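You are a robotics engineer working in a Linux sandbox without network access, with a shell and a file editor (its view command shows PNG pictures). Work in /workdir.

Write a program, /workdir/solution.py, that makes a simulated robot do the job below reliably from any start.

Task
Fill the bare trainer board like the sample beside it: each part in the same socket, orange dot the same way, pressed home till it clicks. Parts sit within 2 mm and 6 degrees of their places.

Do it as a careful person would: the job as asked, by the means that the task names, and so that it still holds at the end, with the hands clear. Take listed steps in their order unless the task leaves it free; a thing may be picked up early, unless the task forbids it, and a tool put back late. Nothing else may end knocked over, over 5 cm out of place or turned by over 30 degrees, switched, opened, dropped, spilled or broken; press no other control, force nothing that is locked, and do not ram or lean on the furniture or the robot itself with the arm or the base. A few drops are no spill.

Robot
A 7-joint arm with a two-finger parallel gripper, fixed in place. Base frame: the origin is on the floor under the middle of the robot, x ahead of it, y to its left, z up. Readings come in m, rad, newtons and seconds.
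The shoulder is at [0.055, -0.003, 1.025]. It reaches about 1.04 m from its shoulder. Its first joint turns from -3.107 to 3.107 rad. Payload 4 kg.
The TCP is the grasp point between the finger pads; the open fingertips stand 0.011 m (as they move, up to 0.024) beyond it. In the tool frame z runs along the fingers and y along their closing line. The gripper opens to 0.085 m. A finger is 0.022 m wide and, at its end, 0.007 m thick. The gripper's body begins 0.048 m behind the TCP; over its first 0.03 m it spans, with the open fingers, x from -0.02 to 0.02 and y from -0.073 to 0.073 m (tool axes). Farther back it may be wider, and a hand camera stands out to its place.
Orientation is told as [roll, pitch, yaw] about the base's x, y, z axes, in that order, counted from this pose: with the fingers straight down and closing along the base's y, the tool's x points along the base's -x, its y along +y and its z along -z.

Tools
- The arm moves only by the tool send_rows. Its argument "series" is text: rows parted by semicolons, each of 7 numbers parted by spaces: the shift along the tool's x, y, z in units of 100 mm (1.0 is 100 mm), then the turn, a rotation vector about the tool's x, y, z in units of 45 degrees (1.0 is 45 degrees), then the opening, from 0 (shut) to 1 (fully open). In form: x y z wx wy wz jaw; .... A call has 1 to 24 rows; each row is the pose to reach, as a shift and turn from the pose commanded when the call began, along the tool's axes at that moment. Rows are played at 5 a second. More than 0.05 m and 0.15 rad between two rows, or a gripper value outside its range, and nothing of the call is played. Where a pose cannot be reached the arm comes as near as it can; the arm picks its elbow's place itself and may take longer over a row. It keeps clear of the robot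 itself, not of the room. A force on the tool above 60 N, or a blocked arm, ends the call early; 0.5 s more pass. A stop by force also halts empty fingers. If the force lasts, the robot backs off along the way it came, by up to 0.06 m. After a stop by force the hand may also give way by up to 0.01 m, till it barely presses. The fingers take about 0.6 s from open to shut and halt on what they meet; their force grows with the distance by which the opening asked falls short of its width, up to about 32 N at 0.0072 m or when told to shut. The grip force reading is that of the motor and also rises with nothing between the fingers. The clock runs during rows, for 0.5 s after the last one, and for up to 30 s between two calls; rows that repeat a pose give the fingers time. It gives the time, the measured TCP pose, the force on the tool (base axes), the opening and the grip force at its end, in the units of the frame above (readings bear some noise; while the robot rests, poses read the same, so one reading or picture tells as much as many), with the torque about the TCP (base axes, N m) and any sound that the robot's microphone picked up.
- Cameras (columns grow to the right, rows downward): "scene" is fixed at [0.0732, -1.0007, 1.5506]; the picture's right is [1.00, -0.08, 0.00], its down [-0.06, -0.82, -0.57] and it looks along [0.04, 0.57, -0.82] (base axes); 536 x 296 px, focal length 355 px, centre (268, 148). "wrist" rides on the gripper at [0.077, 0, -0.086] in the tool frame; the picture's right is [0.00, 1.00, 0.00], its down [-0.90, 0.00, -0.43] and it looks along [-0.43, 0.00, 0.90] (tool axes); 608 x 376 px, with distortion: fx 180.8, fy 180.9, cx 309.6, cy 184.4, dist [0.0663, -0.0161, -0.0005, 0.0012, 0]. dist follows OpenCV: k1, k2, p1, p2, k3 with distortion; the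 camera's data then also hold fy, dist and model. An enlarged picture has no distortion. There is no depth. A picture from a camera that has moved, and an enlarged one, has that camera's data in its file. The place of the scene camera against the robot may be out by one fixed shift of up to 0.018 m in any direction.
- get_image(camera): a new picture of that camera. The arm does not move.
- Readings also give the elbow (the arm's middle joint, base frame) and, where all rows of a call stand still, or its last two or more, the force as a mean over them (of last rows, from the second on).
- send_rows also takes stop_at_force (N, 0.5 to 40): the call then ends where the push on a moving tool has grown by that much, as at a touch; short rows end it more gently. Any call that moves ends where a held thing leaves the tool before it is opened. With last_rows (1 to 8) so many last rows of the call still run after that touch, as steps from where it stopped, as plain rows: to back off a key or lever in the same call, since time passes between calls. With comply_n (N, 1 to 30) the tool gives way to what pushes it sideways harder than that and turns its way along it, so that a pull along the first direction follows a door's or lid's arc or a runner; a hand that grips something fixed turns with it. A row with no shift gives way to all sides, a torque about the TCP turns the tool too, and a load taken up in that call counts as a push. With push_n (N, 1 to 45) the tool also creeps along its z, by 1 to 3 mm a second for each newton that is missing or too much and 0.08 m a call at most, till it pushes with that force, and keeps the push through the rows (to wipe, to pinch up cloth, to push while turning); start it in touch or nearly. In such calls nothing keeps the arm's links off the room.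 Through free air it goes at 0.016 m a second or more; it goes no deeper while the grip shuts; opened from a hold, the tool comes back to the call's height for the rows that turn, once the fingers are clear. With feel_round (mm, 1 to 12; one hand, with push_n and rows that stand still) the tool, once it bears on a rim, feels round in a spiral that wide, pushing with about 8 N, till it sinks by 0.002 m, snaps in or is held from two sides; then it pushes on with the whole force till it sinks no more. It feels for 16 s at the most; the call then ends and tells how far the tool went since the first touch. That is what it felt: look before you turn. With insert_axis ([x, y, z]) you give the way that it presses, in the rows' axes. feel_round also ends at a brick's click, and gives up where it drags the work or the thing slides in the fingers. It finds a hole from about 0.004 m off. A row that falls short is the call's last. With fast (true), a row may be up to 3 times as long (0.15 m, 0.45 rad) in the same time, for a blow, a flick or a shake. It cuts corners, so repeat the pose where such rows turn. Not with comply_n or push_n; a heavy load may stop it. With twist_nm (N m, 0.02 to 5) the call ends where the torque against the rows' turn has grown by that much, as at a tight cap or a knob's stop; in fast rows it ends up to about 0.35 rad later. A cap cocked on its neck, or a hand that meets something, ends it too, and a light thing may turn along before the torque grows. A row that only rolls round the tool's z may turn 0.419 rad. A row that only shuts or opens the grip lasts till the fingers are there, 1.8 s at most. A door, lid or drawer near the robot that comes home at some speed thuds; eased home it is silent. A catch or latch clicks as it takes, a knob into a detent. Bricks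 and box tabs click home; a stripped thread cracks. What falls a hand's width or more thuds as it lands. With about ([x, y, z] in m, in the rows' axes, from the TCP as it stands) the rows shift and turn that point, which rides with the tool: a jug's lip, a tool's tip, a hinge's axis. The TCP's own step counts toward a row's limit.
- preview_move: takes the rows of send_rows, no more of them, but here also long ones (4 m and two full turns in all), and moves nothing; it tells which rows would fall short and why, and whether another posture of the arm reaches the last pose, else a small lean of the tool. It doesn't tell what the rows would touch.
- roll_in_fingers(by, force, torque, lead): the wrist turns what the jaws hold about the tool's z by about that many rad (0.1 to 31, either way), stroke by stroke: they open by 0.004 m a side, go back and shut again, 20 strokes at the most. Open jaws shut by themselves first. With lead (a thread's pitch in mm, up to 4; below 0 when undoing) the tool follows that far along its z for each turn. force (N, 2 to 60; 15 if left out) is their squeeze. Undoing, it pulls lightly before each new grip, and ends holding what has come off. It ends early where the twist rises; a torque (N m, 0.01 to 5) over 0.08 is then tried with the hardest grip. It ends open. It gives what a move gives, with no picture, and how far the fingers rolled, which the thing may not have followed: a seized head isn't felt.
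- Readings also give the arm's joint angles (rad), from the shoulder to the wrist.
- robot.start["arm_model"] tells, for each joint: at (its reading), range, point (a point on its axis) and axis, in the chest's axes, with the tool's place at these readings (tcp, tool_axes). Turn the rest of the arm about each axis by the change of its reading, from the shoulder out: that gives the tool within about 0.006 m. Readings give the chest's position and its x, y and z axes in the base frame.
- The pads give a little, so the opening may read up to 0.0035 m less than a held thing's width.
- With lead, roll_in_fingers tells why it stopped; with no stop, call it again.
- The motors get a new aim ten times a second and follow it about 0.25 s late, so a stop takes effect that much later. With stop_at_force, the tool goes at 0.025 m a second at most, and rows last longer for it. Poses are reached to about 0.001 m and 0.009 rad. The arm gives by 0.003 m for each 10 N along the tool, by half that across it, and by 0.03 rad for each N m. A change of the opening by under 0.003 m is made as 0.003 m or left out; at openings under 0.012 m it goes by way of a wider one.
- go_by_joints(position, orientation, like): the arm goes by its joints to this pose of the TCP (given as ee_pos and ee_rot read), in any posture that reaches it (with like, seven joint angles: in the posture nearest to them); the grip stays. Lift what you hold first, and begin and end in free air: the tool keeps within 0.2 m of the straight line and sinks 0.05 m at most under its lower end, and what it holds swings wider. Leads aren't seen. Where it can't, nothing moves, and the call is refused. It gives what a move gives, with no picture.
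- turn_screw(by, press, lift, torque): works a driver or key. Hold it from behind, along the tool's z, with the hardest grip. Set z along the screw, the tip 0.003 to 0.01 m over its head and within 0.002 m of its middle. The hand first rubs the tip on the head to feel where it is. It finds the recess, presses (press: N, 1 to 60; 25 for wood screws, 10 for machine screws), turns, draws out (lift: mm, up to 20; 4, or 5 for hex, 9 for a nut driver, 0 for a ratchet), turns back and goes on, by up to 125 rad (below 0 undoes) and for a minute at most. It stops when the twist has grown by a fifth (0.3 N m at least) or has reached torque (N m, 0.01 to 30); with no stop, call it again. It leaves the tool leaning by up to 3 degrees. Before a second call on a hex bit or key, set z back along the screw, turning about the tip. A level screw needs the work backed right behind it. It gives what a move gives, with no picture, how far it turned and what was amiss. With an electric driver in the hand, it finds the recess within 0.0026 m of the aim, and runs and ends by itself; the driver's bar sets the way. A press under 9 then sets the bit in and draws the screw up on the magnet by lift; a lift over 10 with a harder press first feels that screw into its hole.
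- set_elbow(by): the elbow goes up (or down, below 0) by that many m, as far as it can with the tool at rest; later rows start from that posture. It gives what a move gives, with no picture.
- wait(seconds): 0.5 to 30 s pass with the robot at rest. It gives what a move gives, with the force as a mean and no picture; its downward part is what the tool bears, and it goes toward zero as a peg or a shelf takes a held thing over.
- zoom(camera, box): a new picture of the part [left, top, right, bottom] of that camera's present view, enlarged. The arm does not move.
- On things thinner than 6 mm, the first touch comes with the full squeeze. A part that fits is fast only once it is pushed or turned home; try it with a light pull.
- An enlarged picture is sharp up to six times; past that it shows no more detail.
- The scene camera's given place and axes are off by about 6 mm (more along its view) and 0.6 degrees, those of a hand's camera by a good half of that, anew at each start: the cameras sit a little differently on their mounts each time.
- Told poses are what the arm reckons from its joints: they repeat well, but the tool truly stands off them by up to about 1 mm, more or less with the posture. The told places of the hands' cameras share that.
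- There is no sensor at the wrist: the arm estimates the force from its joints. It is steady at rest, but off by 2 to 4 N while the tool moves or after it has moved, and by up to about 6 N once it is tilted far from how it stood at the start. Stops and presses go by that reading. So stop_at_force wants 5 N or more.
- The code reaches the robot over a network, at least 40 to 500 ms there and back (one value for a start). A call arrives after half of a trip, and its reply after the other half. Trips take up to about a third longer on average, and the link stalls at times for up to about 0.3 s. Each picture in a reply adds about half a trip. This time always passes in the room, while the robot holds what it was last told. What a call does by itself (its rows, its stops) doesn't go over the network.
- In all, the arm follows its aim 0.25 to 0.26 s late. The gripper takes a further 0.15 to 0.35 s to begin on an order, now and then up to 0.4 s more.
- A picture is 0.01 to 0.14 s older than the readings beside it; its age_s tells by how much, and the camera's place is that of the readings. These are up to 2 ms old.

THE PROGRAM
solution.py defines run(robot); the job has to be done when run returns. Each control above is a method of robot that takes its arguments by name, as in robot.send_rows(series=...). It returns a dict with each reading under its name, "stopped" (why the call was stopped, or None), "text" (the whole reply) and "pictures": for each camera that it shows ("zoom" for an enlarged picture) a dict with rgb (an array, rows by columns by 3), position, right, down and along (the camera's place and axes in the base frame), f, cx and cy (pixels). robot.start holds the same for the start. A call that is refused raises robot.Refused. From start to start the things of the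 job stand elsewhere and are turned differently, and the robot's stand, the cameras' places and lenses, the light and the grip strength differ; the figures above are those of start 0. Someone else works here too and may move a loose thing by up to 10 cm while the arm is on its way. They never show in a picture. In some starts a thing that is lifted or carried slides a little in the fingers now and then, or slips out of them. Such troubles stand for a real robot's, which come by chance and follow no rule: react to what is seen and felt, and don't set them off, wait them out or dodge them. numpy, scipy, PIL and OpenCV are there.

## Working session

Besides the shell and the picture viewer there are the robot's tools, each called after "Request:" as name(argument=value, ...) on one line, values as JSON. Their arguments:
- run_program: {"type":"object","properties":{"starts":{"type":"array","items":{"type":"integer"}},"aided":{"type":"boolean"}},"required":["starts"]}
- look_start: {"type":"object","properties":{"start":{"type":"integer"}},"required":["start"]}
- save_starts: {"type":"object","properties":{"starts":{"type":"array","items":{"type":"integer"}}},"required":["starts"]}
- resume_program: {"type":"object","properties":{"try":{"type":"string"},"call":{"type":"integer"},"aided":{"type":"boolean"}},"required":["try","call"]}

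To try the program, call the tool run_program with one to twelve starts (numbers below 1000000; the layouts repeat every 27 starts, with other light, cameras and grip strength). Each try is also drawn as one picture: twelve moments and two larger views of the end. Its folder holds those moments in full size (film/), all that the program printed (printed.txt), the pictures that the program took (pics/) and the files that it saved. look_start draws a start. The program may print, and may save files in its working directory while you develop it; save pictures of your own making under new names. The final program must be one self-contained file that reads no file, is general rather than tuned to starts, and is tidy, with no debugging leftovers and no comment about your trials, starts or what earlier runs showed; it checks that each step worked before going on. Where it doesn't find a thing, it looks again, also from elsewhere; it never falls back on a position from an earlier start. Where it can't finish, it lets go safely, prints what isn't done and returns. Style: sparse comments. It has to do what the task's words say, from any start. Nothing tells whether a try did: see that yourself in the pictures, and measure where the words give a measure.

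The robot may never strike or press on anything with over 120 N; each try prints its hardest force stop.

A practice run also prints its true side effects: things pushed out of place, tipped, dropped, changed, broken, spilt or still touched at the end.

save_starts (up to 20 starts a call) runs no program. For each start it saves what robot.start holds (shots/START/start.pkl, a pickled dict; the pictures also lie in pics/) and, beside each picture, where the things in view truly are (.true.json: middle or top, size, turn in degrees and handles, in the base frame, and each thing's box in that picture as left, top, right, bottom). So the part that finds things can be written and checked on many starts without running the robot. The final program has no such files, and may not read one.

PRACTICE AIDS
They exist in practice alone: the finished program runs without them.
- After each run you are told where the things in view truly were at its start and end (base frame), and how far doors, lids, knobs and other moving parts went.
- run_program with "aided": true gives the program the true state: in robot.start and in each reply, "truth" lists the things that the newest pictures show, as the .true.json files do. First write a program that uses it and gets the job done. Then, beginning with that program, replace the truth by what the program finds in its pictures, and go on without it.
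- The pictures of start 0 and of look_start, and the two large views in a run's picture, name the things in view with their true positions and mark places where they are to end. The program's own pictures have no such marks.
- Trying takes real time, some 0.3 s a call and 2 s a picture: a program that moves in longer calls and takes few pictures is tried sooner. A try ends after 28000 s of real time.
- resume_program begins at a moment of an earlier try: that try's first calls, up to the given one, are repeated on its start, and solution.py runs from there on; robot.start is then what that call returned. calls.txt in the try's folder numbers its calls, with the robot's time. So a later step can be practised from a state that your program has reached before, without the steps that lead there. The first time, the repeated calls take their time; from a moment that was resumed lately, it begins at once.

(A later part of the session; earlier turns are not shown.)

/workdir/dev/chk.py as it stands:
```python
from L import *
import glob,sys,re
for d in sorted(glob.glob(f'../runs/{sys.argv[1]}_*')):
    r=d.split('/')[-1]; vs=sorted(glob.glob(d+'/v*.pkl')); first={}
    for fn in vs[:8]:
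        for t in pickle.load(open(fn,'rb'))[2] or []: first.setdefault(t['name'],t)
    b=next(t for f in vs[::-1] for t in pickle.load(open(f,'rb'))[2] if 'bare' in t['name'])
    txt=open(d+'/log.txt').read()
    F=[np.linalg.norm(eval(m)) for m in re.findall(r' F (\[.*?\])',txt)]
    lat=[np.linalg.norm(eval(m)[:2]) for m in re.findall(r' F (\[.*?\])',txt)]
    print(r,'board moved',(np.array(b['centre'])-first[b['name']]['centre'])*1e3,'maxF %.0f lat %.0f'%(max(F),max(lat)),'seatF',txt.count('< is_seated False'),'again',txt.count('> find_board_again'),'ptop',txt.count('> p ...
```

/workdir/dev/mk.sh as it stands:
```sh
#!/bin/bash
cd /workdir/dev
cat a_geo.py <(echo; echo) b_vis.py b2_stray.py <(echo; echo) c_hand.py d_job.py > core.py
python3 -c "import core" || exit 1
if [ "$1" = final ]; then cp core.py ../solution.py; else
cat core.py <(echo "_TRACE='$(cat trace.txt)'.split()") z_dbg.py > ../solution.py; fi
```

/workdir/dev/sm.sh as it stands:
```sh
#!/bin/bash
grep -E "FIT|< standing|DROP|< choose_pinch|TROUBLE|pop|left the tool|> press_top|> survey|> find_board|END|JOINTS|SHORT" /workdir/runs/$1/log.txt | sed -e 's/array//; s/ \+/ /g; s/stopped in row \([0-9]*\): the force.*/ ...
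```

Request:
run_program(starts=[205,77,276,239], aided=true)

```text
start 205: the program ran to its end; ended at 772 s after 488 calls; force stops 0; side effects: none; picture: runs/034_start205/film.png
truly, at the start (base frame, m): white ceramic chip middle [0.177, -0.476, 0.766], turned -66.0 degrees; purple boot chip middle [0.247, -0.733, 0.766], turned -115.0 degrees; black carrier chip middle [0.321, -0.445, 0.766], turned -30.0 degrees; battery module middle [0.181, -0.636, 0.767], turned 156.0 degrees; lamp bar middle [0.101, -0.617, 0.767], turned -49.0 degrees; clock oscillator middle [0.235, -0.491, 0.767], turned 152.0 degrees; switch block middle [0.177, -0.517, 0.767], turned -92.0 degrees; tape relay middle [0.214, -0.561, 0.767], turned 48.0 degrees; digit display middle [0.1, -0.566, 0.767], turned 15.0 degrees; digit display middle [0.255, -0.528, 0.767], turned -112.0 degrees; finished sample board middle [-0.205, -0.537, 0.776], turned 179.0 degrees; bare trainer board middle [-0.01, -0.535, 0.771], turned 180.0 degrees; flux brush middle [-0.01, -0.669, 0.766], turned 180.0 degrees; dead logic chip middle [-0.12, -0.695, 0.768], turned 175.0 degrees; dead logic chip middle [-0.14, -0.697, 0.768], turned -179.0 degrees; scrap tray middle [-0.14, -0.695, 0.77], turned 180.0 degrees
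truly, at the end (base frame, m): white ceramic chip middle [0.042, -0.559, 0.784], turned -180.0 degrees; purple boot chip middle [0.007, -0.565, 0.784], turned -180.0 degrees; black carrier chip middle [-0.028, -0.567, 0.784], turned 180.0 degrees; battery module middle [-0.062, -0.575, 0.785], turned 180.0 degrees; lamp bar middle [-0.062, -0.537, 0.785], turned -180.0 degrees; clock oscillator middle [0.046, -0.499, 0.785], turned -180.0 degrees; switch block middle [0.019, -0.499, 0.785], turned 180.0 degrees; tape relay middle [-0.008, -0.499, 0.785], turned -180.0 degrees; digit display middle [-0.064, -0.499, 0.785], turned -180.0 degrees; digit display middle [-0.036, -0.499, 0.785], turned -180.0 degrees; bare trainer board middle [-0.01, -0.535, 0.771], turned -180.0 degrees; flux brush middle [-0.01, -0.673, 0.766], turned 179.0 degrees; finished sample board middle [-0.205, -0.537, 0.776], turned 179.0 degrees; scrap tray middle [-0.14, -0.695, 0.77], turned 180.0 degrees; adapter board middle [-0.18, -0.78, 0.765], turned -172.0 degrees; red power plug middle [0.205, -0.78, 0.764], turned 180.0 degrees
Done: all parts are in place and have clicked home.

start 77: the program ran to its end; ended at 670 s after 454 calls; force stops 0; side effects: none; picture: runs/034_start77/film.png
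truly, at the start (base frame, m): white ceramic chip middle [0.318, -0.424, 0.766], turned -118.0 degrees; purple boot chip middle [0.298, -0.548, 0.766], turned 104.0 degrees; black carrier chip middle [0.222, -0.564, 0.766], turned 97.0 degrees; battery module middle [0.206, -0.399, 0.767], turned 96.0 degrees; lamp bar middle [0.24, -0.648, 0.767], turned 36.0 degrees; clock oscillator middle [0.147, -0.359, 0.767], turned 92.0 degrees; switch block middle [0.207, -0.445, 0.767], turned 161.0 degrees; tape relay middle [0.257, -0.463, 0.767], turned 96.0 degrees; digit display middle [0.2, -0.604, 0.767], turned -172.0 degrees; digit display middle [0.34, -0.375, 0.767], turned -100.0 degrees; bare trainer board middle [0.09, -0.485, 0.771], turned 180.0 degrees; debug probe middle [0.396, -0.628, 0.764], turned 180.0 degrees; flux brush middle [0.09, -0.619, 0.766], turned 180.0 degrees; green debug wire middle [0.478, -0.69, 0.785]; cream debug wire middle [0.481, -0.686, 0.782]
truly, at the end (base frame, m): white ceramic chip middle [0.142, -0.509, 0.784], turned 180.0 degrees; purple boot chip middle [0.107, -0.515, 0.784], turned 180.0 degrees; black carrier chip middle [0.072, -0.517, 0.784], turned -180.0 degrees; battery module middle [0.038, -0.525, 0.785], turned -180.0 degrees; lamp bar middle [0.038, -0.487, 0.785], turned -180.0 degrees; clock oscillator middle [0.146, -0.449, 0.785], turned 180.0 degrees; switch block middle [0.119, -0.449, 0.785], turned 180.0 degrees; tape relay middle [0.092, -0.449, 0.785], turned -180.0 degrees; digit display middle [0.064, -0.449, 0.785], turned 180.0 degrees; digit display middle [0.036, -0.449, 0.785], turned -180.0 degrees; bare trainer board middle [0.09, -0.485, 0.771], turned -180.0 degrees; finished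 sample board middle [-0.084, -0.473, 0.776], turned 179.0 degrees; flux brush middle [0.09, -0.619, 0.766], turned 180.0 degrees; dead logic chip middle [-0.02, -0.645, 0.768], turned 175.0 degrees; scrap tray middle [-0.04, -0.645, 0.77], turned 180.0 degrees; red power plug middle [0.305, -0.73, 0.764], turned 180.0 degrees
Done: all parts are in place and have clicked home.

start 276: the program ran to its end; ended at 513 s after 379 calls; force stops 0; side effects: none; picture: runs/034_start276/film.png
truly, at the start (base frame, m): white ceramic chip middle [0.234, -0.608, 0.766], turned 112.0 degrees; purple boot chip middle [0.238, -0.712, 0.766], turned -156.0 degrees; black carrier chip middle [0.14, -0.439, 0.766], turned 97.0 degrees; battery module middle [0.096, -0.622, 0.767], turned -11.0 degrees; lamp bar middle [0.191, -0.539, 0.767], turned -55.0 degrees; clock oscillator middle [0.336, -0.53, 0.767], turned 42.0 degrees; switch block middle [0.277, -0.439, 0.767], turned 78.0 degrees; tape relay middle [0.291, -0.615, 0.767], turned -101.0 degrees; digit display middle [0.152, -0.605, 0.767], turned -38.0 degrees; digit display middle [0.205, -0.481, 0.767], turned 75.0 degrees; bare trainer board middle [0.04, -0.535, 0.771], turned 180.0 degrees; finished sample board middle [-0.132, -0.519, 0.776], turned 180.0 degrees; flux brush middle [0.04, -0.669, 0.766], turned 180.0 degrees
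truly, at the end (base frame, m): white ceramic chip middle [0.092, -0.559, 0.784], turned 180.0 degrees; purple boot chip middle [0.057, -0.565, 0.784], turned -180.0 degrees; black carrier chip middle [0.022, -0.567, 0.784], turned 179.0 degrees; battery module middle [-0.012, -0.575, 0.785], turned 180.0 degrees; lamp bar middle [-0.012, -0.537, 0.785], turned 180.0 degrees; clock oscillator middle [0.096, -0.499, 0.785], turned 179.0 degrees; switch block middle [0.069, -0.499, 0.785], turned 180.0 degrees; tape relay middle [0.042, -0.499, 0.785], turned 180.0 degrees; digit display middle [0.014, -0.499, 0.785], turned 180.0 degrees; digit display middle [-0.014, -0.499, 0.785], turned 180.0 degrees; bare trainer board middle [0.04, -0.535, 0.771], turned 180.0 degrees; finished sample board middle [-0.132, -0.519, 0.776], turned 180.0 degrees; flux brush middle [0.04, -0.669, 0.766], turned 180.0 degrees; scrap tray middle [-0.09, -0.695, 0.77], turned 180.0 degrees; glass dish middle [-0.19, -0.71, 0.772], turned 180.0 degrees; adapter board middle [-0.13, -0.78, 0.765], turned -172.0 degrees
Done: all parts are in place and have clicked home.

start 239: the program ran to its end; ended at 699 s after 471 calls; force stops 0; side effects: none; picture: runs/034_start239/film.png
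truly, at the start (base frame, m): white ceramic chip middle [0.318, -0.424, 0.766], turned -118.0 degrees; purple boot chip middle [0.298, -0.548, 0.766], turned 104.0 degrees; black carrier chip middle [0.222, -0.564, 0.766], turned 97.0 degrees; battery module middle [0.206, -0.399, 0.767], turned 96.0 degrees; lamp bar middle [0.24, -0.648, 0.767], turned 36.0 degrees; clock oscillator middle [0.147, -0.359, 0.767], turned 92.0 degrees; switch block middle [0.207, -0.445, 0.767], turned 161.0 degrees; tape relay middle [0.257, -0.463, 0.767], turned 96.0 degrees; digit display middle [0.2, -0.604, 0.767], turned -172.0 degrees; digit display middle [0.34, -0.375, 0.767], turned -100.0 degrees; finished sample board middle [-0.084, -0.473, 0.776], turned 179.0 degrees; bare trainer board middle [0.09, -0.485, 0.771], turned 180.0 degrees; dead logic chip middle [-0.06, -0.649, 0.768], turned -173.0 degrees; dead logic chip middle [-0.04, -0.647, 0.768], turned -179.0 degrees; scrap tray middle [-0.04, -0.645, 0.77], turned 180.0 degrees; dead logic chip middle [-0.02, -0.645, 0.768], turned 175.0 degrees
truly, at the end (base frame, m): white ceramic chip middle [0.142, -0.509, 0.784], turned -180.0 degrees; purple boot chip middle [0.107, -0.515, 0.784], turned -180.0 degrees; black carrier chip middle [0.072, -0.517, 0.784], turned -180.0 degrees; battery module middle [0.038, -0.525, 0.785], turned -180.0 degrees; lamp bar middle [0.038, -0.487, 0.785], turned -180.0 degrees; clock oscillator middle [0.146, -0.449, 0.785], turned -180.0 degrees; switch block middle [0.119, -0.449, 0.785], turned -180.0 degrees; tape relay middle [0.092, -0.449, 0.785], turned 180.0 degrees; digit display middle [0.036, -0.449, 0.785], turned 180.0 degrees; digit display middle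 [0.064, -0.449, 0.785], turned -180.0 degrees; bare trainer board middle [0.09, -0.485, 0.771], turned -180.0 degrees; finished sample board middle [-0.084, -0.473, 0.776], turned 179.0 degrees; flux brush middle [0.09, -0.619, 0.766], turned 180.0 degrees; scrap tray middle [-0.04, -0.645, 0.77], turned 180.0 degrees; glass dish middle [-0.14, -0.66, 0.772], turned 180.0 degrees; adapter board middle [-0.08, -0.73, 0.765], turned -172.0 degrees
Done: all parts are in place and have clicked home.
```

```bash
cd /workdir/dev; for s in 205 77 276 239; do echo == $s; ./sm.sh 034_start$s 150 | grep -v "forced drop" | grep -v choose_pinch; done; ./mk.sh
```

```text
== 205
 41.4 > survey call 31
 162.0 TROUBLE the lamp bar has moved
 192.6 DROP battery module lean 45.0
 235.3 FIT batte@P([ -22.3 -623.9 770.5] y-154.1 t91.2) score 0.66 onboard [-10.1 -92. -10.9] ('err', ([-1.2, 1.2, -0.4]), 'true tilt', 90, 'yaw', -12
 295.4 < standing batte@P([ 117. -551.2 772.8] y135.0 t0.0)
 548.4 DROP lamp bar lean 45.0
 589.3 FIT lamp @P([ -61.7 -555.7 793.1] y-0.1 t28.9) score 0.49 onboard [-53.3 -18.2 7.2] ('err', ([ 0.4, -0.3, 0.7]), 'true tilt', 30, 'yaw', 180.0)
 644.3 DROP purple chip lean 0.0
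 660.8 < standing purpl@P([ 92.5 -625.1 771.3] y30.7 t0.0)
 772.3 END real 1293 s, cpu 100, calls 488 clicks 10
== 77
 39.8 > survey call 31
 205.2 DROP digit display lean 0.0
 246.8 FIT digit@P([ 100.9 -487.2 785.5] y-9.7 t88.3) score 0.87 onboard [ 4.6 -1.7 3.6] ('err', ([ 2. , 0.5, -0.6]), 'true tilt', 90, 'yaw', 81.0)
 300.6 < standing digit@P([ 212.7 -515.1 773. ] y-128.0 t0.0)
 395.9 DROP white chip lean 0.0
 411.4 < standing white@P([ 214.2 -472.8 771.5] y12.8 t0.0)
 485.5 DROP black chip lean 45.0
 504.1 < standing black@P([ 128.4 -588.7 771.5] y-36.5 t0.0)
 669.5 END real 1132 s, cpu 109, calls 454 clicks 10
== 276
 37.8 > survey call 32
 111.3 DROP black chip lean 0.0
 150.1 FIT black@P([ 63.2 -519.9 790.4] y-45.5 t15.7) score 0.63 onboard [21.1 16.3 4.5] ('err', ([0.5, 0. , 1.3]), 'true tilt', 18, 'yaw', 133.0)
 513.3 END real 881 s, cpu 79, calls 379 clicks 10
== 239
 39.3 > survey call 32
 153.1 DROP oscillator lean 45.0
 188.2 FIT oscil@P([ 189. -448.1 766.8] y167.9 t89.0) score 0.21 onboard [102.3 35.2 -14.8] ('err', ([1.9, 0.8, 0.7]), 'true tilt', 90, 'yaw', 0.0)
 242.3 JOINTS [-1.759, 0.414, -1.086, 1.37, -2.775, -1.567, 1.878] -> [-1.948, 0.197, 0.068, 1.449, -0.007, 1.492, -1.122] [-106.9 -361.2 1104.2] [ 26
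 285.0 FIT oscil@P([ 257.2 -375.9 765.1] y-113.2 t107.4) score 0.41 onboard [164.1 103.8 -14.9] None
 363.4 FIT oscil@P([ 254.7 -383.6 766.4] y-108.0 t89.7) score 0.26 onboard [165.1 105.1 -15.1] ('err', ([ 0.2, -0.9, 0.3]), 'true tilt', 90, 'yaw', 68
 410.5 < standing oscil@P([ 255.4 -376.6 772.8] y-112.7 t0.0)
 471.9 ** send_rows 294 pop None [0.1, 2.3, 6.3] 0.0176
 698.9 END real 1177 s, cpu 99, calls 471 clicks 10
```

```bash
cd /workdir/dev; awk '$1>455 && $1<500' ../runs/034_start239/log.txt | cut -c1-170 | head -50; grep -l " pop " ../runs/0[123]*/log.txt
```

```text
 456.2    V65 2 tool P([ 297.7 -548.1  787.1] y13.8 t179.7) purple boo in tool [-0.2  0.  21.1] yaw -91 tilt 1
 457.7  > insert 8 call 283
 460.8    V66 1 tool P([ 107.7 -479.5  828.1] y89.7 t179.7) purple boo in tool [-0.6 -0.4 21.1] yaw -91 tilt 1
 460.8    > track_board V66 P([  91.5 -484.5  781.5] y0.2 t0.0) 8 0.003 [0] call 285
 460.8    < track_board True
 463.5    > enter 8 call 286
 464.4      V67 2 tool P([ 107.4 -516.2  813.5] y90.7 t179.9) purple boo in tool [-0.2  0.4 20.5] yaw -91 tilt 1
 467.3    > press 28 call 291
 469.1      F [-0.3, 5.7, 15.0] [ 107.1 -515.9  805.8] 0.018 45.0
 470.5      ** send_rows 293 snap None [-0.7, 7.3, 19.5] 0.0176
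 470.5      F [-0.7, 7.3, 19.5] [ 107.2 -515.8  805.4] 0.0176 44.7
 471.9      ** send_rows 294 pop None [0.1, 2.3, 6.3] 0.0176
 471.9      F [0.1, 2.3, 6.3] [ 107.2 -515.8  805.3] 0.0176 44.2
 471.9    letgo joints [-1.52, 0.76, -0.06, 1.56, 0.05, 0.82, -0.13] tool P([ 107.2 -515.8  805.3] y90.2 t179.7)
 474.1    ** send_rows 295 snap None [-0.1, -1.4, 0.2] 0.0248
 475.3    > is_seated 8 call 296
 475.3      V68 1 tool P([ 107.2 -516.6  838.5] y90.2 t179.8) 
 475.3    < is_seated True
 475.3  > locate lamp @P([ 239.7 -648.6  772.8] y-143.8 t0.0) call 297
 477.2    V69 1 tool P([ 226.8 -602.   845.9] y105.5 t179.8) 
 477.2  < locate [lamp @P([ 240.2 -647.5  772.8] y-144.0 t0.0), []]
 477.2  > pick lamp @P([ 240.2 -647.5  772.8] y-144.0 t0.0) G(c0.0 q1 open22.0 s5 heldP([ 0.  0. 15.] y90.0 t180.0)) call 299
 485.0    V70 1 tool P([ 240.  -647.4  810.6] y-53.9 t179.9) 
 485.0    > close_on lamp @P([ 240.2 -648.1  772.8] y-144.0 t0.0) G(c0.0 q1 open22.0 s5 heldP([ 0.  0. 15.] y90.0 t180.0)) 0 call 303
 489.9    V71 1 tool P([ 239.8 -648.2  787.2] y-53.9 t180.0) lamp bar in tool [ 0.   0.3 20.2] yaw -90 tilt 0
 491.2  > insert 5 call 308
 496.2    V72 1 tool P([  39.1 -461.9  827.1] y90.0 t179.9) lamp bar in tool [ 0.1  0.1 20.1] yaw -90 tilt 0
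 496.2    > track_board V72 P([  91.5 -485.2  781.5] y0.3 t0.0) 5 0.003 [0] call 310
 496.2    < track_board True
 498.7    > enter 5 call 311
 499.7      V73 1 tool P([  37.5 -486.9  813.7] y90.4 t179.8) lamp bar in tool [ 0.  -0.5 20.7] yaw -90 tilt 1
../runs/012_start2/log.txt
../runs/034_start239/log.txt
```

Request:
run_program(starts=[162,109,245,246,112,113,250,278,306,118,281,256], aided=true)

```text
start 162: the program ran to its end; ended at 416 s after 326 calls; force stops 0; side effects: none; picture: runs/035_start162/film.png
truly, at the start (base frame, m): white ceramic chip middle [0.313, -0.502, 0.766], turned 159.0 degrees; purple boot chip middle [0.198, -0.569, 0.766], turned -69.0 degrees; black carrier chip middle [0.335, -0.651, 0.766], turned 54.0 degrees; battery module middle [0.259, -0.514, 0.767], turned 153.0 degrees; lamp bar middle [0.083, -0.764, 0.767], turned 175.0 degrees; clock oscillator middle [0.236, -0.697, 0.767], turned 64.0 degrees; switch block middle [0.31, -0.562, 0.767], turned 84.0 degrees; tape relay middle [0.245, -0.613, 0.767], turned -79.0 degrees; digit display middle [0.286, -0.644, 0.767], turned -7.0 degrees; digit display middle [0.214, -0.747, 0.767], turned 47.0 degrees; bare trainer board middle [0.04, -0.585, 0.771], turned 180.0 degrees; finished sample board middle [-0.153, -0.566, 0.776], turned 175.0 degrees; flux brush middle [0.04, -0.719, 0.766], turned 180.0 degrees; dead logic chip middle [-0.07, -0.745, 0.768], turned 175.0 degrees; dead logic chip middle [-0.09, -0.747, 0.768], turned -179.0 degrees; scrap tray middle [-0.09, -0.745, 0.77], turned 180.0 degrees
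truly, at the end (base frame, m): white ceramic chip middle [0.092, -0.609, 0.784], turned 180.0 degrees; purple boot chip middle [0.057, -0.615, 0.784], turned 180.0 degrees; black carrier chip middle [0.022, -0.617, 0.784], turned 180.0 degrees; battery module middle [-0.012, -0.625, 0.785], turned 180.0 degrees; lamp bar middle [-0.012, -0.587, 0.785], turned 180.0 degrees; clock oscillator middle [0.096, -0.549, 0.785], turned 180.0 degrees; switch block middle [0.069, -0.549, 0.785], turned 180.0 degrees; tape relay middle [0.042, -0.549, 0.785], turned 180.0 degrees; digit display middle [-0.014, -0.549, 0.785], turned -180.0 degrees; digit display middle [0.014, -0.549, 0.785], turned -180.0 degrees; bare trainer board middle [0.04, -0.585, 0.771], turned 180.0 degrees; flux brush middle [0.04, -0.719, 0.766], turned 180.0 degrees; finished sample board middle [-0.153, -0.566, 0.776], turned 175.0 degrees; dead logic chip middle [-0.07, -0.745, 0.768], turned 175.0 degrees; dead logic chip middle [-0.09, -0.747, 0.768], turned -179.0 degrees; scrap tray middle [-0.09, -0.745, 0.77], turned 180.0 degrees
Done: all parts are in place and have clicked home.

start 109: the program ran to its end; ended at 527 s after 354 calls; force stops 0; side effects: none; picture: runs/035_start109/film.png
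truly, at the start (base frame, m): white ceramic chip middle [0.16, -0.709, 0.766], turned 133.0 degrees; purple boot chip middle [0.155, -0.606, 0.766], turned 153.0 degrees; black carrier chip middle [0.227, -0.587, 0.766], turned -159.0 degrees; battery module middle [0.196, -0.511, 0.767], turned 95.0 degrees; lamp bar middle [0.347, -0.575, 0.767], turned -166.0 degrees; clock oscillator middle [0.349, -0.517, 0.767], turned -122.0 degrees; switch block middle [0.288, -0.501, 0.767], turned 3.0 degrees; tape relay middle [0.229, -0.736, 0.767], turned -161.0 degrees; digit display middle [0.135, -0.448, 0.767], turned 14.0 degrees; digit display middle [0.23, -0.494, 0.767], turned -179.0 degrees; bare trainer board middle [0.04, -0.535, 0.771], turned 180.0 degrees; flux brush middle [0.04, -0.669, 0.766], turned 180.0 degrees; debug probe middle [0.346, -0.678, 0.764], turned 180.0 degrees; finished sample board middle [-0.134, -0.564, 0.776], turned 176.0 degrees
truly, at the end (base frame, m): white ceramic chip middle [0.092, -0.559, 0.784], turned 180.0 degrees; purple boot chip middle [0.057, -0.565, 0.784], turned 180.0 degrees; black carrier chip middle [0.022, -0.567, 0.784], turned 180.0 degrees; battery module middle [-0.012, -0.575, 0.785], turned 180.0 degrees; lamp bar middle [-0.012, -0.537, 0.785], turned 180.0 degrees; clock oscillator middle [0.096, -0.499, 0.785], turned 180.0 degrees; switch block middle [0.069, -0.499, 0.785], turned -180.0 degrees; tape relay middle [0.042, -0.499, 0.785], turned -180.0 degrees; digit display middle [-0.014, -0.499, 0.785], turned 180.0 degrees; digit display middle [0.014, -0.499, 0.785], turned 180.0 degrees; bare trainer board middle [0.04, -0.535, 0.771], turned -180.0 degrees; flux brush middle [0.04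, -0.669, 0.766], turned 180.0 degrees; finished sample board middle [-0.134, -0.564, 0.776], turned 176.0 degrees; scrap tray middle [-0.09, -0.695, 0.77], turned 180.0 degrees; glass dish middle [-0.19, -0.71, 0.772], turned 180.0 degrees; adapter board middle [-0.13, -0.78, 0.765], turned -172.0 degrees
Done: all parts are in place and have clicked home.

start 245: the program ran to its end; ended at 481 s after 351 calls; force stops 0; side effects: none; picture: runs/035_start245/film.png
truly, at the start (base frame, m): white ceramic chip middle [0.118, -0.44, 0.766], turned -76.0 degrees; purple boot chip middle [0.422, -0.496, 0.766], turned -85.0 degrees; black carrier chip middle [0.354, -0.532, 0.766], turned -108.0 degrees; battery module middle [0.329, -0.693, 0.767], turned -8.0 degrees; lamp bar middle [0.231, -0.599, 0.767], turned 165.0 degrees; clock oscillator middle [0.223, -0.746, 0.767], turned -124.0 degrees; switch block middle [0.21, -0.425, 0.767], turned -99.0 degrees; tape relay middle [0.335, -0.625, 0.767], turned 98.0 degrees; digit display middle [0.069, -0.625, 0.767], turned -77.0 degrees; digit display middle [0.375, -0.573, 0.767], turned -77.0 degrees; finished sample board middle [-0.083, -0.542, 0.776], turned -177.0 degrees; bare trainer board middle [0.09, -0.535, 0.771], turned 180.0 degrees; flux brush middle [0.09, -0.669, 0.766], turned 180.0 degrees; dead logic chip middle [-0.02, -0.695, 0.768], turned 175.0 degrees; dead logic chip middle [-0.04, -0.697, 0.768], turned -179.0 degrees; scrap tray middle [-0.04, -0.695, 0.77], turned 180.0 degrees
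truly, at the end (base frame, m): white ceramic chip middle [0.142, -0.559, 0.784], turned 180.0 degrees; purple boot chip middle [0.107, -0.565, 0.784], turned 180.0 degrees; black carrier chip middle [0.072, -0.567, 0.784], turned 180.0 degrees; battery module middle [0.038, -0.575, 0.785], turned 180.0 degrees; lamp bar middle [0.038, -0.537, 0.785], turned -180.0 degrees; clock oscillator middle [0.146, -0.499, 0.785], turned 180.0 degrees; switch block middle [0.119, -0.499, 0.785], turned 180.0 degrees; tape relay middle [0.092, -0.499, 0.785], turned 179.0 degrees; digit display middle [0.036, -0.499, 0.785], turned 180.0 degrees; digit display middle [0.064, -0.499, 0.785], turned 180.0 degrees; bare trainer board middle [0.09, -0.535, 0.771], turned 180.0 degrees; flux brush middle [0.09, -0.669, 0.766], turned 180.0 degrees; finished sample board middle [-0.083, -0.542, 0.776], turned -177.0 degrees; dead logic chip middle [-0.02, -0.695, 0.768], turned 175.0 degrees; dead logic chip middle [-0.04, -0.697, 0.768], turned -179.0 degrees; scrap tray middle [-0.04, -0.695, 0.77], turned 180.0 degrees
Done: all parts are in place and have clicked home.

start 246: the program ran to its end; ended at 440 s after 309 calls; force stops 0; side effects: none; picture: runs/035_start246/film.png
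truly, at the start (base frame, m): white ceramic chip middle [0.219, -0.47, 0.766], turned -81.0 degrees; purple boot chip middle [0.21, -0.397, 0.766], turned 91.0 degrees; black carrier chip middle [0.153, -0.431, 0.766], turned 54.0 degrees; battery module middle [0.059, -0.579, 0.767], turned -113.0 degrees; lamp bar middle [0.111, -0.577, 0.767], turned -120.0 degrees; clock oscillator middle [0.163, -0.694, 0.767], turned 104.0 degrees; switch block middle [0.16, -0.385, 0.767], turned -43.0 degrees; tape relay middle [0.169, -0.566, 0.767], turned -24.0 degrees; digit display middle [0.179, -0.649, 0.767], turned -140.0 degrees; digit display middle [0.15, -0.475, 0.767], turned -61.0 degrees; debug probe middle [0.346, -0.628, 0.764], turned 180.0 degrees; bare trainer board middle [0.04, -0.485, 0.771], turned 180.0 degrees; cream debug wire middle [0.431, -0.686, 0.782]; green debug wire middle [0.428, -0.69, 0.785]; blue debug wire middle [0.429, -0.689, 0.78]; purple debug wire middle [0.427, -0.692, 0.778]
truly, at the end (base frame, m): white ceramic chip middle [0.092, -0.509, 0.784], turned -180.0 degrees; purple boot chip middle [0.057, -0.515, 0.784], turned -180.0 degrees; black carrier chip middle [0.022, -0.517, 0.784], turned -180.0 degrees; battery module middle [-0.012, -0.525, 0.785], turned -180.0 degrees; lamp bar middle [-0.012, -0.487, 0.785], turned -180.0 degrees; clock oscillator middle [0.096, -0.449, 0.785], turned -180.0 degrees; switch block middle [0.069, -0.449, 0.785], turned 180.0 degrees; tape relay middle [0.042, -0.449, 0.785], turned 180.0 degrees; digit display middle [-0.014, -0.449, 0.785], turned -180.0 degrees; digit display middle [0.014, -0.449, 0.785], turned -180.0 degrees; bare trainer board middle [0.04, -0.485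, 0.771], turned -180.0 degrees; flux brush middle [0.04, -0.619, 0.766], turned 180.0 degrees; finished sample board middle [-0.137, -0.499, 0.776], turned 177.0 degrees; dead logic chip middle [-0.09, -0.647, 0.768], turned -179.0 degrees; scrap tray middle [-0.09, -0.645, 0.77], turned 180.0 degrees; glass dish middle [-0.19, -0.66, 0.772], turned 180.0 degrees
Done: all parts are in place and have clicked home.

start 112: the program ran to its end; ended at 479 s after 327 calls; force stops 0; side effects: none; picture: runs/035_start112/film.png
truly, at the start (base frame, m): white ceramic chip middle [0.125, -0.517, 0.766], turned 157.0 degrees; purple boot chip middle [0.118, -0.601, 0.766], turned 103.0 degrees; black carrier chip middle [0.175, -0.597, 0.766], turned -95.0 degrees; battery module middle [0.198, -0.525, 0.767], turned 148.0 degrees; lamp bar middle [0.125, -0.667, 0.767], turned -13.0 degrees; switch block middle [0.262, -0.58, 0.767], turned -162.0 degrees; tape relay middle [0.218, -0.601, 0.767], turned -1.0 degrees; digit display middle [0.225, -0.647, 0.767], turned 41.0 degrees; digit display middle [0.308, -0.503, 0.767], turned -49.0 degrees
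truly, at the end (base frame, m): white ceramic chip middle [0.042, -0.559, 0.784], turned -180.0 degrees; purple boot chip middle [0.007, -0.565, 0.784], turned 180.0 degrees; black carrier chip middle [-0.028, -0.567, 0.784], turned -180.0 degrees; battery module middle [-0.062, -0.575, 0.785], turned -180.0 degrees; lamp bar middle [-0.062, -0.537, 0.785], turned -180.0 degrees; clock oscillator middle [0.046, -0.499, 0.785], turned -180.0 degrees; switch block middle [0.019, -0.499, 0.785], turned -180.0 degrees; tape relay middle [-0.008, -0.499, 0.785], turned -180.0 degrees; digit display middle [-0.064, -0.499, 0.785], turned 180.0 degrees; digit display middle [-0.036, -0.499, 0.785], turned -180.0 degrees; bare trainer board middle [-0.01, -0.535, 0.771], turned -180.0 degrees; flux brush middle [-0.01, -0.669, 0.766], turned 180.0 degrees; finished sample board middle [-0.199, -0.518, 0.776], turned 177.0 degrees; dead logic chip middle [-0.12, -0.695, 0.768], turned 175.0 degrees; dead logic chip middle [-0.14, -0.697, 0.768], turned -179.0 degrees; scrap tray middle [-0.14, -0.695, 0.77], turned 180.0 degrees
Done: all parts are in place and have clicked home.

start 113: the program ran to its end; ended at 518 s after 335 calls; force stops 0; side effects: none; picture: runs/035_start113/film.png
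truly, at the start (base frame, m): white ceramic chip middle [0.31, -0.671, 0.766], turned 4.0 degrees; purple boot chip middle [0.147, -0.491, 0.766], turned -99.0 degrees; black carrier chip middle [0.296, -0.573, 0.766], turned 84.0 degrees; battery module middle [0.268, -0.527, 0.767], turned -106.0 degrees; lamp bar middle [0.35, -0.626, 0.767], turned 123.0 degrees; clock oscillator middle [0.394, -0.481, 0.767], turned 119.0 degrees; switch block middle [0.48, -0.561, 0.767], turned -122.0 degrees; tape relay middle [0.289, -0.776, 0.767], turned 3.0 degrees; digit display middle [0.412, -0.527, 0.767], turned 77.0 degrees; digit display middle [0.456, -0.511, 0.767], turned 117.0 degrees; finished sample board middle [-0.051, -0.6, 0.776], turned 175.0 degrees; bare trainer board middle [0.14, -0.585, 0.771], turned 180.0 degrees; flux brush middle [0.14, -0.719, 0.766], turned -180.0 degrees; dead logic chip middle [0.03, -0.745, 0.768], turned 175.0 degrees; dead logic chip middle [0.01, -0.747, 0.768], turned -179.0 degrees; scrap tray middle [0.01, -0.745, 0.77], turned 180.0 degrees
truly, at the end (base frame, m): white ceramic chip middle [0.192, -0.609, 0.784], turned 180.0 degrees; purple boot chip middle [0.157, -0.615, 0.784], turned 180.0 degrees; black carrier chip middle [0.122, -0.617, 0.784], turned 180.0 degrees; battery module middle [0.088, -0.625, 0.785], turned 180.0 degrees; lamp bar middle [0.088, -0.587, 0.785], turned 180.0 degrees; clock oscillator middle [0.196, -0.549, 0.785], turned 180.0 degrees; switch block middle [0.169, -0.549, 0.785], turned 180.0 degrees; tape relay middle [0.142, -0.549, 0.785], turned 180.0 degrees; digit display middle [0.114, -0.549, 0.785], turned 180.0 degrees; digit display middle [0.086, -0.549, 0.785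], turned -180.0 degrees; bare trainer board middle [0.14, -0.585, 0.771], turned 180.0 degrees; flux brush middle [0.14, -0.719, 0.766], turned -180.0 degrees; finished sample board middle [-0.051, -0.6, 0.776], turned 175.0 degrees; scrap tray middle [0.01, -0.745, 0.77], turned 180.0 degrees; glass dish middle [-0.09, -0.76, 0.772], turned 180.0 degrees; adapter board middle [-0.03, -0.83, 0.765], turned -172.0 degrees
Done: all parts are in place and have clicked home.

start 250: the program ran to its end; ended at 455 s after 331 calls; force stops 0; side effects: none; picture: runs/035_start250/film.png
truly, at the start (base frame, m): white ceramic chip middle [0.272, -0.679, 0.766], turned -48.0 degrees; purple boot chip middle [0.184, -0.621, 0.766], turned 10.0 degrees; black carrier chip middle [0.345, -0.601, 0.766], turned -49.0 degrees; battery module middle [0.242, -0.564, 0.767], turned -150.0 degrees; lamp bar middle [0.157, -0.685, 0.767], turned -145.0 degrees; clock oscillator middle [0.269, -0.612, 0.767], turned 55.0 degrees; switch block middle [0.208, -0.518, 0.767], turned -66.0 degrees; tape relay middle [0.386, -0.532, 0.767], turned 47.0 degrees; digit display middle [0.203, -0.713, 0.767], turned -96.0 degrees; digit display middle [0.283, -0.556, 0.767], turned -70.0 degrees; finished sample board middle [-0.137, -0.59, 0.776], turned -171.0 degrees; bare trainer board middle [0.04, -0.585, 0.771], turned 180.0 degrees; dead logic chip middle [-0.11, -0.749, 0.768], turned -173.0 degrees; dead logic chip middle [-0.09, -0.747, 0.768], turned -179.0 degrees; scrap tray middle [-0.09, -0.745, 0.77], turned 180.0 degrees; dead logic chip middle [-0.07, -0.745, 0.768], turned 175.0 degrees
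truly, at the end (base frame, m): white ceramic chip middle [0.092, -0.609, 0.784], turned -180.0 degrees; purple boot chip middle [0.056, -0.615, 0.784], turned -180.0 degrees; black carrier chip middle [0.022, -0.617, 0.784], turned -180.0 degrees; battery module middle [-0.012, -0.625, 0.785], turned 180.0 degrees; lamp bar middle [-0.012, -0.587, 0.785], turned -180.0 degrees; clock oscillator middle [0.096, -0.549, 0.785], turned -180.0 degrees; switch block middle [0.069, -0.549, 0.785], turned -180.0 degrees; tape relay middle [0.042, -0.549, 0.785], turned -180.0 degrees; digit display middle [0.014, -0.549, 0.785], turned -180.0 degrees; digit display middle [-0.014, -0.549, 0.785], turned 180.0 degrees; bare trainer board middle [0.04, -0.585, 0.771], turned -180.0 degrees; flux brush middle [0.04, -0.719, 0.766], turned 180.0 degrees; finished sample board middle [-0.137, -0.59, 0.776], turned -171.0 degrees; scrap tray middle [-0.09, -0.745, 0.77], turned 180.0 degrees; glass dish middle [-0.19, -0.76, 0.772], turned 180.0 degrees; adapter board middle [-0.13, -0.83, 0.765], turned -172.0 degrees
Done: all parts are in place and have clicked home.

start 278: the program ran to its end; ended at 492 s after 324 calls; force stops 0; side effects: none; picture: runs/035_start278/film.png
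truly, at the start (base frame, m): white ceramic chip middle [0.187, -0.453, 0.766], turned -144.0 degrees; purple boot chip middle [0.298, -0.627, 0.766], turned -61.0 degrees; black carrier chip middle [0.3, -0.51, 0.766], turned 138.0 degrees; battery module middle [0.094, -0.643, 0.767], turned -141.0 degrees; lamp bar middle [0.095, -0.704, 0.767], turned 140.0 degrees; clock oscillator middle [0.15, -0.59, 0.767], turned 83.0 degrees; switch block middle [0.154, -0.686, 0.767], turned 168.0 degrees; tape relay middle [0.006, -0.443, 0.767], turned -34.0 degrees; digit display middle [0.101, -0.504, 0.767], turned -152.0 degrees; digit display middle [0.136, -0.626, 0.767], turned 37.0 degrees; bare trainer board middle [-0.01, -0.535, 0.771], turned 180.0 degrees; debug probe middle [0.296, -0.678, 0.764], turned 180.0 degrees; flux brush middle [-0.01, -0.669, 0.766], turned 180.0 degrees
truly, at the end (base frame, m): white ceramic chip middle [0.042, -0.559, 0.784], turned 180.0 degrees; purple boot chip middle [0.007, -0.565, 0.784], turned 180.0 degrees; black carrier chip middle [-0.028, -0.567, 0.784], turned -180.0 degrees; battery module middle [-0.062, -0.575, 0.785], turned -180.0 degrees; lamp bar middle [-0.062, -0.537, 0.785], turned 180.0 degrees; clock oscillator middle [0.046, -0.499, 0.785], turned 180.0 degrees; switch block middle [0.019, -0.499, 0.785], turned -180.0 degrees; tape relay middle [-0.008, -0.499, 0.785], turned 180.0 degrees; digit display middle [-0.064, -0.499, 0.785], turned 180.0 degrees; digit display middle [-0.036, -0.499, 0.785], turned 180.0 degrees; bare trainer board middle [-0.01, -0.535, 0.771], turned -180.0 degrees; flux brush middle [-0.01, -0.669, 0.766], turned 180.0 degrees; finished sample board middle [-0.191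, -0.533, 0.776], turned 172.0 degrees; scrap tray middle [-0.14, -0.695, 0.77], turned 180.0 degrees; glass dish middle [-0.24, -0.71, 0.772], turned 180.0 degrees; red power plug middle [0.205, -0.78, 0.764], turned 180.0 degrees
Done: all parts are in place and have clicked home.

start 306: the program ran to its end; ended at 541 s after 318 calls; force stops 0; side effects: none; picture: runs/035_start306/film.png
truly, at the start (base frame, m): white ceramic chip middle [0.288, -0.692, 0.766], turned 102.0 degrees; purple boot chip middle [0.274, -0.509, 0.766], turned 138.0 degrees; black carrier chip middle [0.21, -0.67, 0.766], turned 81.0 degrees; battery module middle [0.266, -0.572, 0.767], turned -47.0 degrees; lamp bar middle [0.399, -0.555, 0.767], turned 60.0 degrees; clock oscillator middle [0.354, -0.468, 0.767], turned 31.0 degrees; switch block middle [0.284, -0.623, 0.767], turned 55.0 degrees; tape relay middle [0.216, -0.596, 0.767], turned -10.0 degrees; digit display middle [0.358, -0.571, 0.767], turned -140.0 degrees; digit display middle [0.378, -0.515, 0.767], turned -54.0 degrees; finished sample board middle [-0.1, -0.519, 0.776], turned -180.0 degrees; bare trainer board middle [0.09, -0.535, 0.771], turned 180.0 degrees; flux brush middle [0.09, -0.669, 0.766], turned 180.0 degrees; dead logic chip middle [-0.02, -0.695, 0.768], turned 175.0 degrees; dead logic chip middle [-0.04, -0.697, 0.768], turned -179.0 degrees; scrap tray middle [-0.04, -0.695, 0.77], turned 180.0 degrees
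truly, at the end (base frame, m): white ceramic chip middle [0.142, -0.559, 0.784], turned -180.0 degrees; purple boot chip middle [0.107, -0.565, 0.784], turned 179.0 degrees; black carrier chip middle [0.072, -0.567, 0.784], turned 180.0 degrees; battery module middle [0.038, -0.575, 0.785], turned 180.0 degrees; lamp bar middle [0.038, -0.537, 0.785], turned 180.0 degrees; clock oscillator middle [0.146, -0.499, 0.785], turned 179.0 degrees; switch block middle [0.119, -0.499, 0.785], turned 180.0 degrees; tape relay middle [0.092, -0.499, 0.785], turned 180.0 degrees; digit display middle [0.036, -0.499, 0.785], turned 180.0 degrees; digit display middle [0.064, -0.499, 0.785], turned 179.0 degrees; bare trainer board middle [0.09, -0.535, 0.771], turned -180.0 degrees; flux brush middle [0.09, -0.669, 0.766], turned 180.0 degrees; finished sample board middle [-0.1, -0.519, 0.776], turned -180.0 degrees; scrap tray middle [-0.04, -0.695, 0.77], turned 180.0 degrees; glass dish middle [-0.14, -0.71, 0.772], turned 180.0 degrees; adapter board middle [-0.08, -0.78, 0.765], turned -172.0 degrees
Done: all parts are in place and have clicked home.

start 118: the program ran to its end; ended at 454 s after 327 calls; force stops 0; side effects: none; picture: runs/035_start118/film.png
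truly, at the start (base frame, m): white ceramic chip middle [0.359, -0.554, 0.766], turned 59.0 degrees; purple boot chip middle [0.184, -0.487, 0.766], turned -151.0 degrees; black carrier chip middle [0.067, -0.634, 0.766], turned 94.0 degrees; battery module middle [0.33, -0.629, 0.767], turned -179.0 degrees; lamp bar middle [0.263, -0.57, 0.767], turned 37.0 degrees; clock oscillator middle [0.217, -0.7, 0.767], turned 128.0 degrees; switch block middle [0.365, -0.449, 0.767], turned -79.0 degrees; tape relay middle [0.155, -0.579, 0.767], turned -80.0 degrees; digit display middle [0.216, -0.656, 0.767], turned 35.0 degrees; digit display middle [0.299, -0.449, 0.767], turned -154.0 degrees; finished sample board middle [-0.132, -0.567, 0.776], turned 179.0 degrees; bare trainer board middle [0.04, -0.535, 0.771], turned 180.0 degrees
truly, at the end (base frame, m): white ceramic chip middle [0.092, -0.559, 0.784], turned -180.0 degrees; purple boot chip middle [0.057, -0.565, 0.784], turned 180.0 degrees; black carrier chip middle [0.022, -0.567, 0.784], turned 180.0 degrees; battery module middle [-0.012, -0.575, 0.785], turned 180.0 degrees; lamp bar middle [-0.012, -0.537, 0.785], turned -180.0 degrees; clock oscillator middle [0.096, -0.499, 0.785], turned -180.0 degrees; switch block middle [0.069, -0.499, 0.785], turned -180.0 degrees; tape relay middle [0.042, -0.499, 0.785], turned -180.0 degrees; digit display middle [0.014, -0.499, 0.785], turned 180.0 degrees; digit display middle [-0.014, -0.499, 0.785], turned 180.0 degrees; bare trainer board middle [0.04, -0.535, 0.771], turned 180.0 degrees; flux brush middle [0.04, -0.673, 0.766], turned -180.0 degrees; finished sample board middle [-0.132, -0.567, 0.776], turned 179.0 degrees; scrap tray middle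 [-0.09, -0.695, 0.77], turned 180.0 degrees; glass dish middle [-0.19, -0.71, 0.772], turned 180.0 degrees; adapter board middle [-0.13, -0.78, 0.765], turned -172.0 degrees
Done: all parts are in place and have clicked home.

start 281: the program ran to its end; ended at 455 s after 347 calls; force stops 0; side effects: none; picture: runs/035_start281/film.png
truly, at the start (base frame, m): white ceramic chip middle [0.156, -0.594, 0.766], turned -82.0 degrees; purple boot chip middle [0.287, -0.563, 0.766], turned 58.0 degrees; black carrier chip middle [0.156, -0.647, 0.766], turned 124.0 degrees; battery module middle [0.1, -0.549, 0.767], turned 3.0 degrees; lamp bar middle [0.209, -0.652, 0.767], turned -121.0 degrees; clock oscillator middle [0.232, -0.78, 0.767], turned -179.0 degrees; switch block middle [0.187, -0.492, 0.767], turned 114.0 degrees; tape relay middle [0.107, -0.673, 0.767], turned -121.0 degrees; digit display middle [0.255, -0.662, 0.767], turned 164.0 degrees; digit display middle [0.127, -0.502, 0.767], turned 84.0 degrees; bare trainer board middle [-0.01, -0.585, 0.771], turned 180.0 degrees
truly, at the end (base frame, m): white ceramic chip middle [0.042, -0.609, 0.784], turned 180.0 degrees; purple boot chip middle [0.007, -0.615, 0.784], turned -180.0 degrees; black carrier chip middle [-0.028, -0.617, 0.784], turned -180.0 degrees; battery module middle [-0.062, -0.625, 0.785], turned -179.0 degrees; lamp bar middle [-0.062, -0.587, 0.785], turned -180.0 degrees; clock oscillator middle [0.046, -0.549, 0.785], turned -180.0 degrees; switch block middle [0.019, -0.549, 0.785], turned -180.0 degrees; tape relay middle [-0.008, -0.549, 0.785], turned -179.0 degrees; digit display middle [-0.036, -0.549, 0.785], turned -180.0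 degrees; digit display middle [-0.064, -0.549, 0.785], turned -180.0 degrees; bare trainer board middle [-0.01, -0.585, 0.771], turned -180.0 degrees; flux brush middle [-0.01, -0.719, 0.766], turned 180.0 degrees; finished sample board middle [-0.203, -0.576, 0.776], turned -180.0 degrees; scrap tray middle [-0.14, -0.745, 0.77], turned 180.0 degrees; red power plug middle [0.205, -0.83, 0.764], turned 180.0 degrees; debug probe middle [0.296, -0.728, 0.764], turned 180.0 degrees
Done: all parts are in place and have clicked home.

start 256: the program ran to its end; ended at 425 s after 330 calls; force stops 0; side effects: none; picture: runs/035_start256/film.png
truly, at the start (base frame, m): white ceramic chip middle [0.311, -0.487, 0.766], turned 96.0 degrees; purple boot chip middle [0.382, -0.396, 0.766], turned 107.0 degrees; black carrier chip middle [0.137, -0.676, 0.766], turned 153.0 degrees; battery module middle [0.328, -0.611, 0.767], turned 98.0 degrees; lamp bar middle [0.268, -0.609, 0.767], turned 124.0 degrees; clock oscillator middle [0.238, -0.41, 0.767], turned 97.0 degrees; switch block middle [0.414, -0.529, 0.767], turned -154.0 degrees; tape relay middle [0.175, -0.577, 0.767], turned 4.0 degrees; digit display middle [0.224, -0.531, 0.767], turned -120.0 degrees; digit display middle [0.337, -0.44, 0.767], turned -83.0 degrees; finished sample board middle [-0.102, -0.457, 0.776], turned 177.0 degrees; bare trainer board middle [0.09, -0.485, 0.771], turned 180.0 degrees; dead logic chip middle [-0.06, -0.649, 0.768], turned -173.0 degrees; dead logic chip middle [-0.04, -0.647, 0.768], turned -179.0 degrees; glass dish middle [-0.14, -0.66, 0.772], turned 180.0 degrees; scrap tray middle [-0.04, -0.645, 0.77], turned 180.0 degrees
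truly, at the end (base frame, m): white ceramic chip middle [0.142, -0.509, 0.784], turned -180.0 degrees; purple boot chip middle [0.107, -0.515, 0.784], turned -180.0 degrees; black carrier chip middle [0.072, -0.517, 0.784], turned 180.0 degrees; battery module middle [0.038, -0.525, 0.785], turned 180.0 degrees; lamp bar middle [0.038, -0.487, 0.785], turned 180.0 degrees; clock oscillator middle [0.146, -0.449, 0.785], turned 180.0 degrees; switch block middle [0.119, -0.449, 0.785], turned 179.0 degrees; tape relay middle [0.092, -0.449, 0.785], turned 180.0 degrees; digit display middle [0.064, -0.449, 0.785], turned 180.0 degrees; digit display middle [0.036, -0.449, 0.785], turned -180.0 degrees; bare trainer board middle [0.09, -0.485, 0.771], turned -180.0 degrees; flux brush middle [0.09, -0.619, 0.766], turned 180.0 degrees; finished sample board middle [-0.102, -0.457, 0.776], turned 177.0 degrees; scrap tray middle [-0.04, -0.645, 0.77], turned 180.0 degrees; glass dish middle [-0.14, -0.66, 0.772], turned 180.0 degrees; adapter board middle [-0.08, -0.73, 0.765], turned -172.0 degrees
Done: all parts are in place and have clicked home.
```

```bash
cd /workdir/dev; python3 -W ignore chk.py 035; ./mk.sh final; cp core.py final3.py; cd ..; wc -l solution.py; awk 'length>120' solution.py; python3 - <<'E'
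import ast,re
src=open('/workdir/solution.py').read(); t=ast.parse(src)
names=[n.name for n in ast.walk(t) if isinstance(n,(ast.FunctionDef,ast.ClassDef))]+[x.id for n in t.body if isinstance(n,ast.Assign) for g in n.targets for x in ast.walk(g) if isinstance(x,ast.Name)]
print('unused',[n for n in names if len(re.findall(r'\b'+n+r'\b',src))<2 and not n.startswith('__')])
print(re.findall(r'open\(|truth|pickle|import \w+',src))
E
grep -n "#" solution.py; grep -n "print(" solution.py
```

```text
035_start109 board moved [0. 0. 0.] maxF 32 lat 9 seatF 0 again 0 ptop 0 regrasp 0 ['the lamp bar has moved'] ['clicks 10']
035_start112 board moved [0. 0. 0.] maxF 24 lat 9 seatF 0 again 0 ptop 0 regrasp 0 [] ['clicks 10']
035_start113 board moved [0. 0. 0.] maxF 26 lat 9 seatF 0 again 0 ptop 0 regrasp 0 ['the relay has moved'] ['clicks 10']
035_start118 board moved [0. 0. 0.] maxF 23 lat 8 seatF 0 again 0 ptop 0 regrasp 0 [] ['clicks 10']
035_start162 board moved [0. 0. 0.] maxF 27 lat 11 seatF 0 again 0 ptop 0 regrasp 0 [] ['clicks 10']
035_start245 board moved [0. 0. 0.] maxF 22 lat 8 seatF 0 again 0 ptop 0 regrasp 0 [] ['clicks 10']
035_start246 board moved [0. 0. 0.] maxF 24 lat 8 seatF 0 again 0 ptop 0 regrasp 0 [] ['clicks 10']
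035_start250 board moved [0. 0. 0.] maxF 33 lat 12 seatF 0 again 0 ptop 0 regrasp 0 [] ['clicks 10']
035_start256 board moved [0. 0. 0.] maxF 26 lat 7 seatF 0 again 0 ptop 0 regrasp 0 [] ['clicks 10']
035_start278 board moved [0. 0. 0.] maxF 26 lat 9 seatF 0 again 0 ptop 0 regrasp 0 [] ['clicks 10']
035_start281 board moved [0. 0. 0.] maxF 26 lat 10 seatF 0 again 0 ptop 0 regrasp 0 ['the purple chip has moved'] ['clicks 10']
035_start306 board moved [0. 0. 0.] maxF 24 lat 9 seatF 0 again 0 ptop 0 regrasp 0 [] ['clicks 10']
1539 solution.py
unused ['run']
['import Counter', 'import dataclass', 'import product', 'import cv2', 'import numpy', 'import least_squares', 'import Delaunay', 'import Rotation']
17:# The kit, in mm. A part's y runs from its dot end to its other end, and its origin is mid-top.
45:# The hand, in m.
438:        # Glare washes colours out, on the sample too, so they count only so far.
775:                # A slip that is already noted is no reason to stop.
842:# Rounds of the search for parts: (radius, turn of the camera, shift of the grid).
875:    # Looking
919:    # Setting up
986:    # Finding parts
1102:    # Taking parts
1234:    # Putting parts down
1258:            # A lean across the arm's plane keeps the wrist from straightening.
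1290:    # Fitting parts
1303:        # A row of holes fits nearly as well whole pitches off.
1364:        # A little of the push stays on, so that the hand never draws the part out again.
1410:    # The whole job
1495:                print("Trying again:", trouble)
1519:                print("Trying again:", trouble)
1524:            print("Not done: no part was fitted.")
1526:            print("Not done: not in place:", ", ".join(self.layout[socket].kind.name for socket in self.empty))
1528:            print("Not done: all parts are in place, but not every one was heard to click.")
1530:            print("Done: all parts are in place and have clicked home.")
```

```bash
cd /workdir; cmp solution.py dev/final3.py && echo same; wc -l solution.py; ls
```

```text
same
1539 solution.py
dev
pics
runs
shots
solution.py
start0
```

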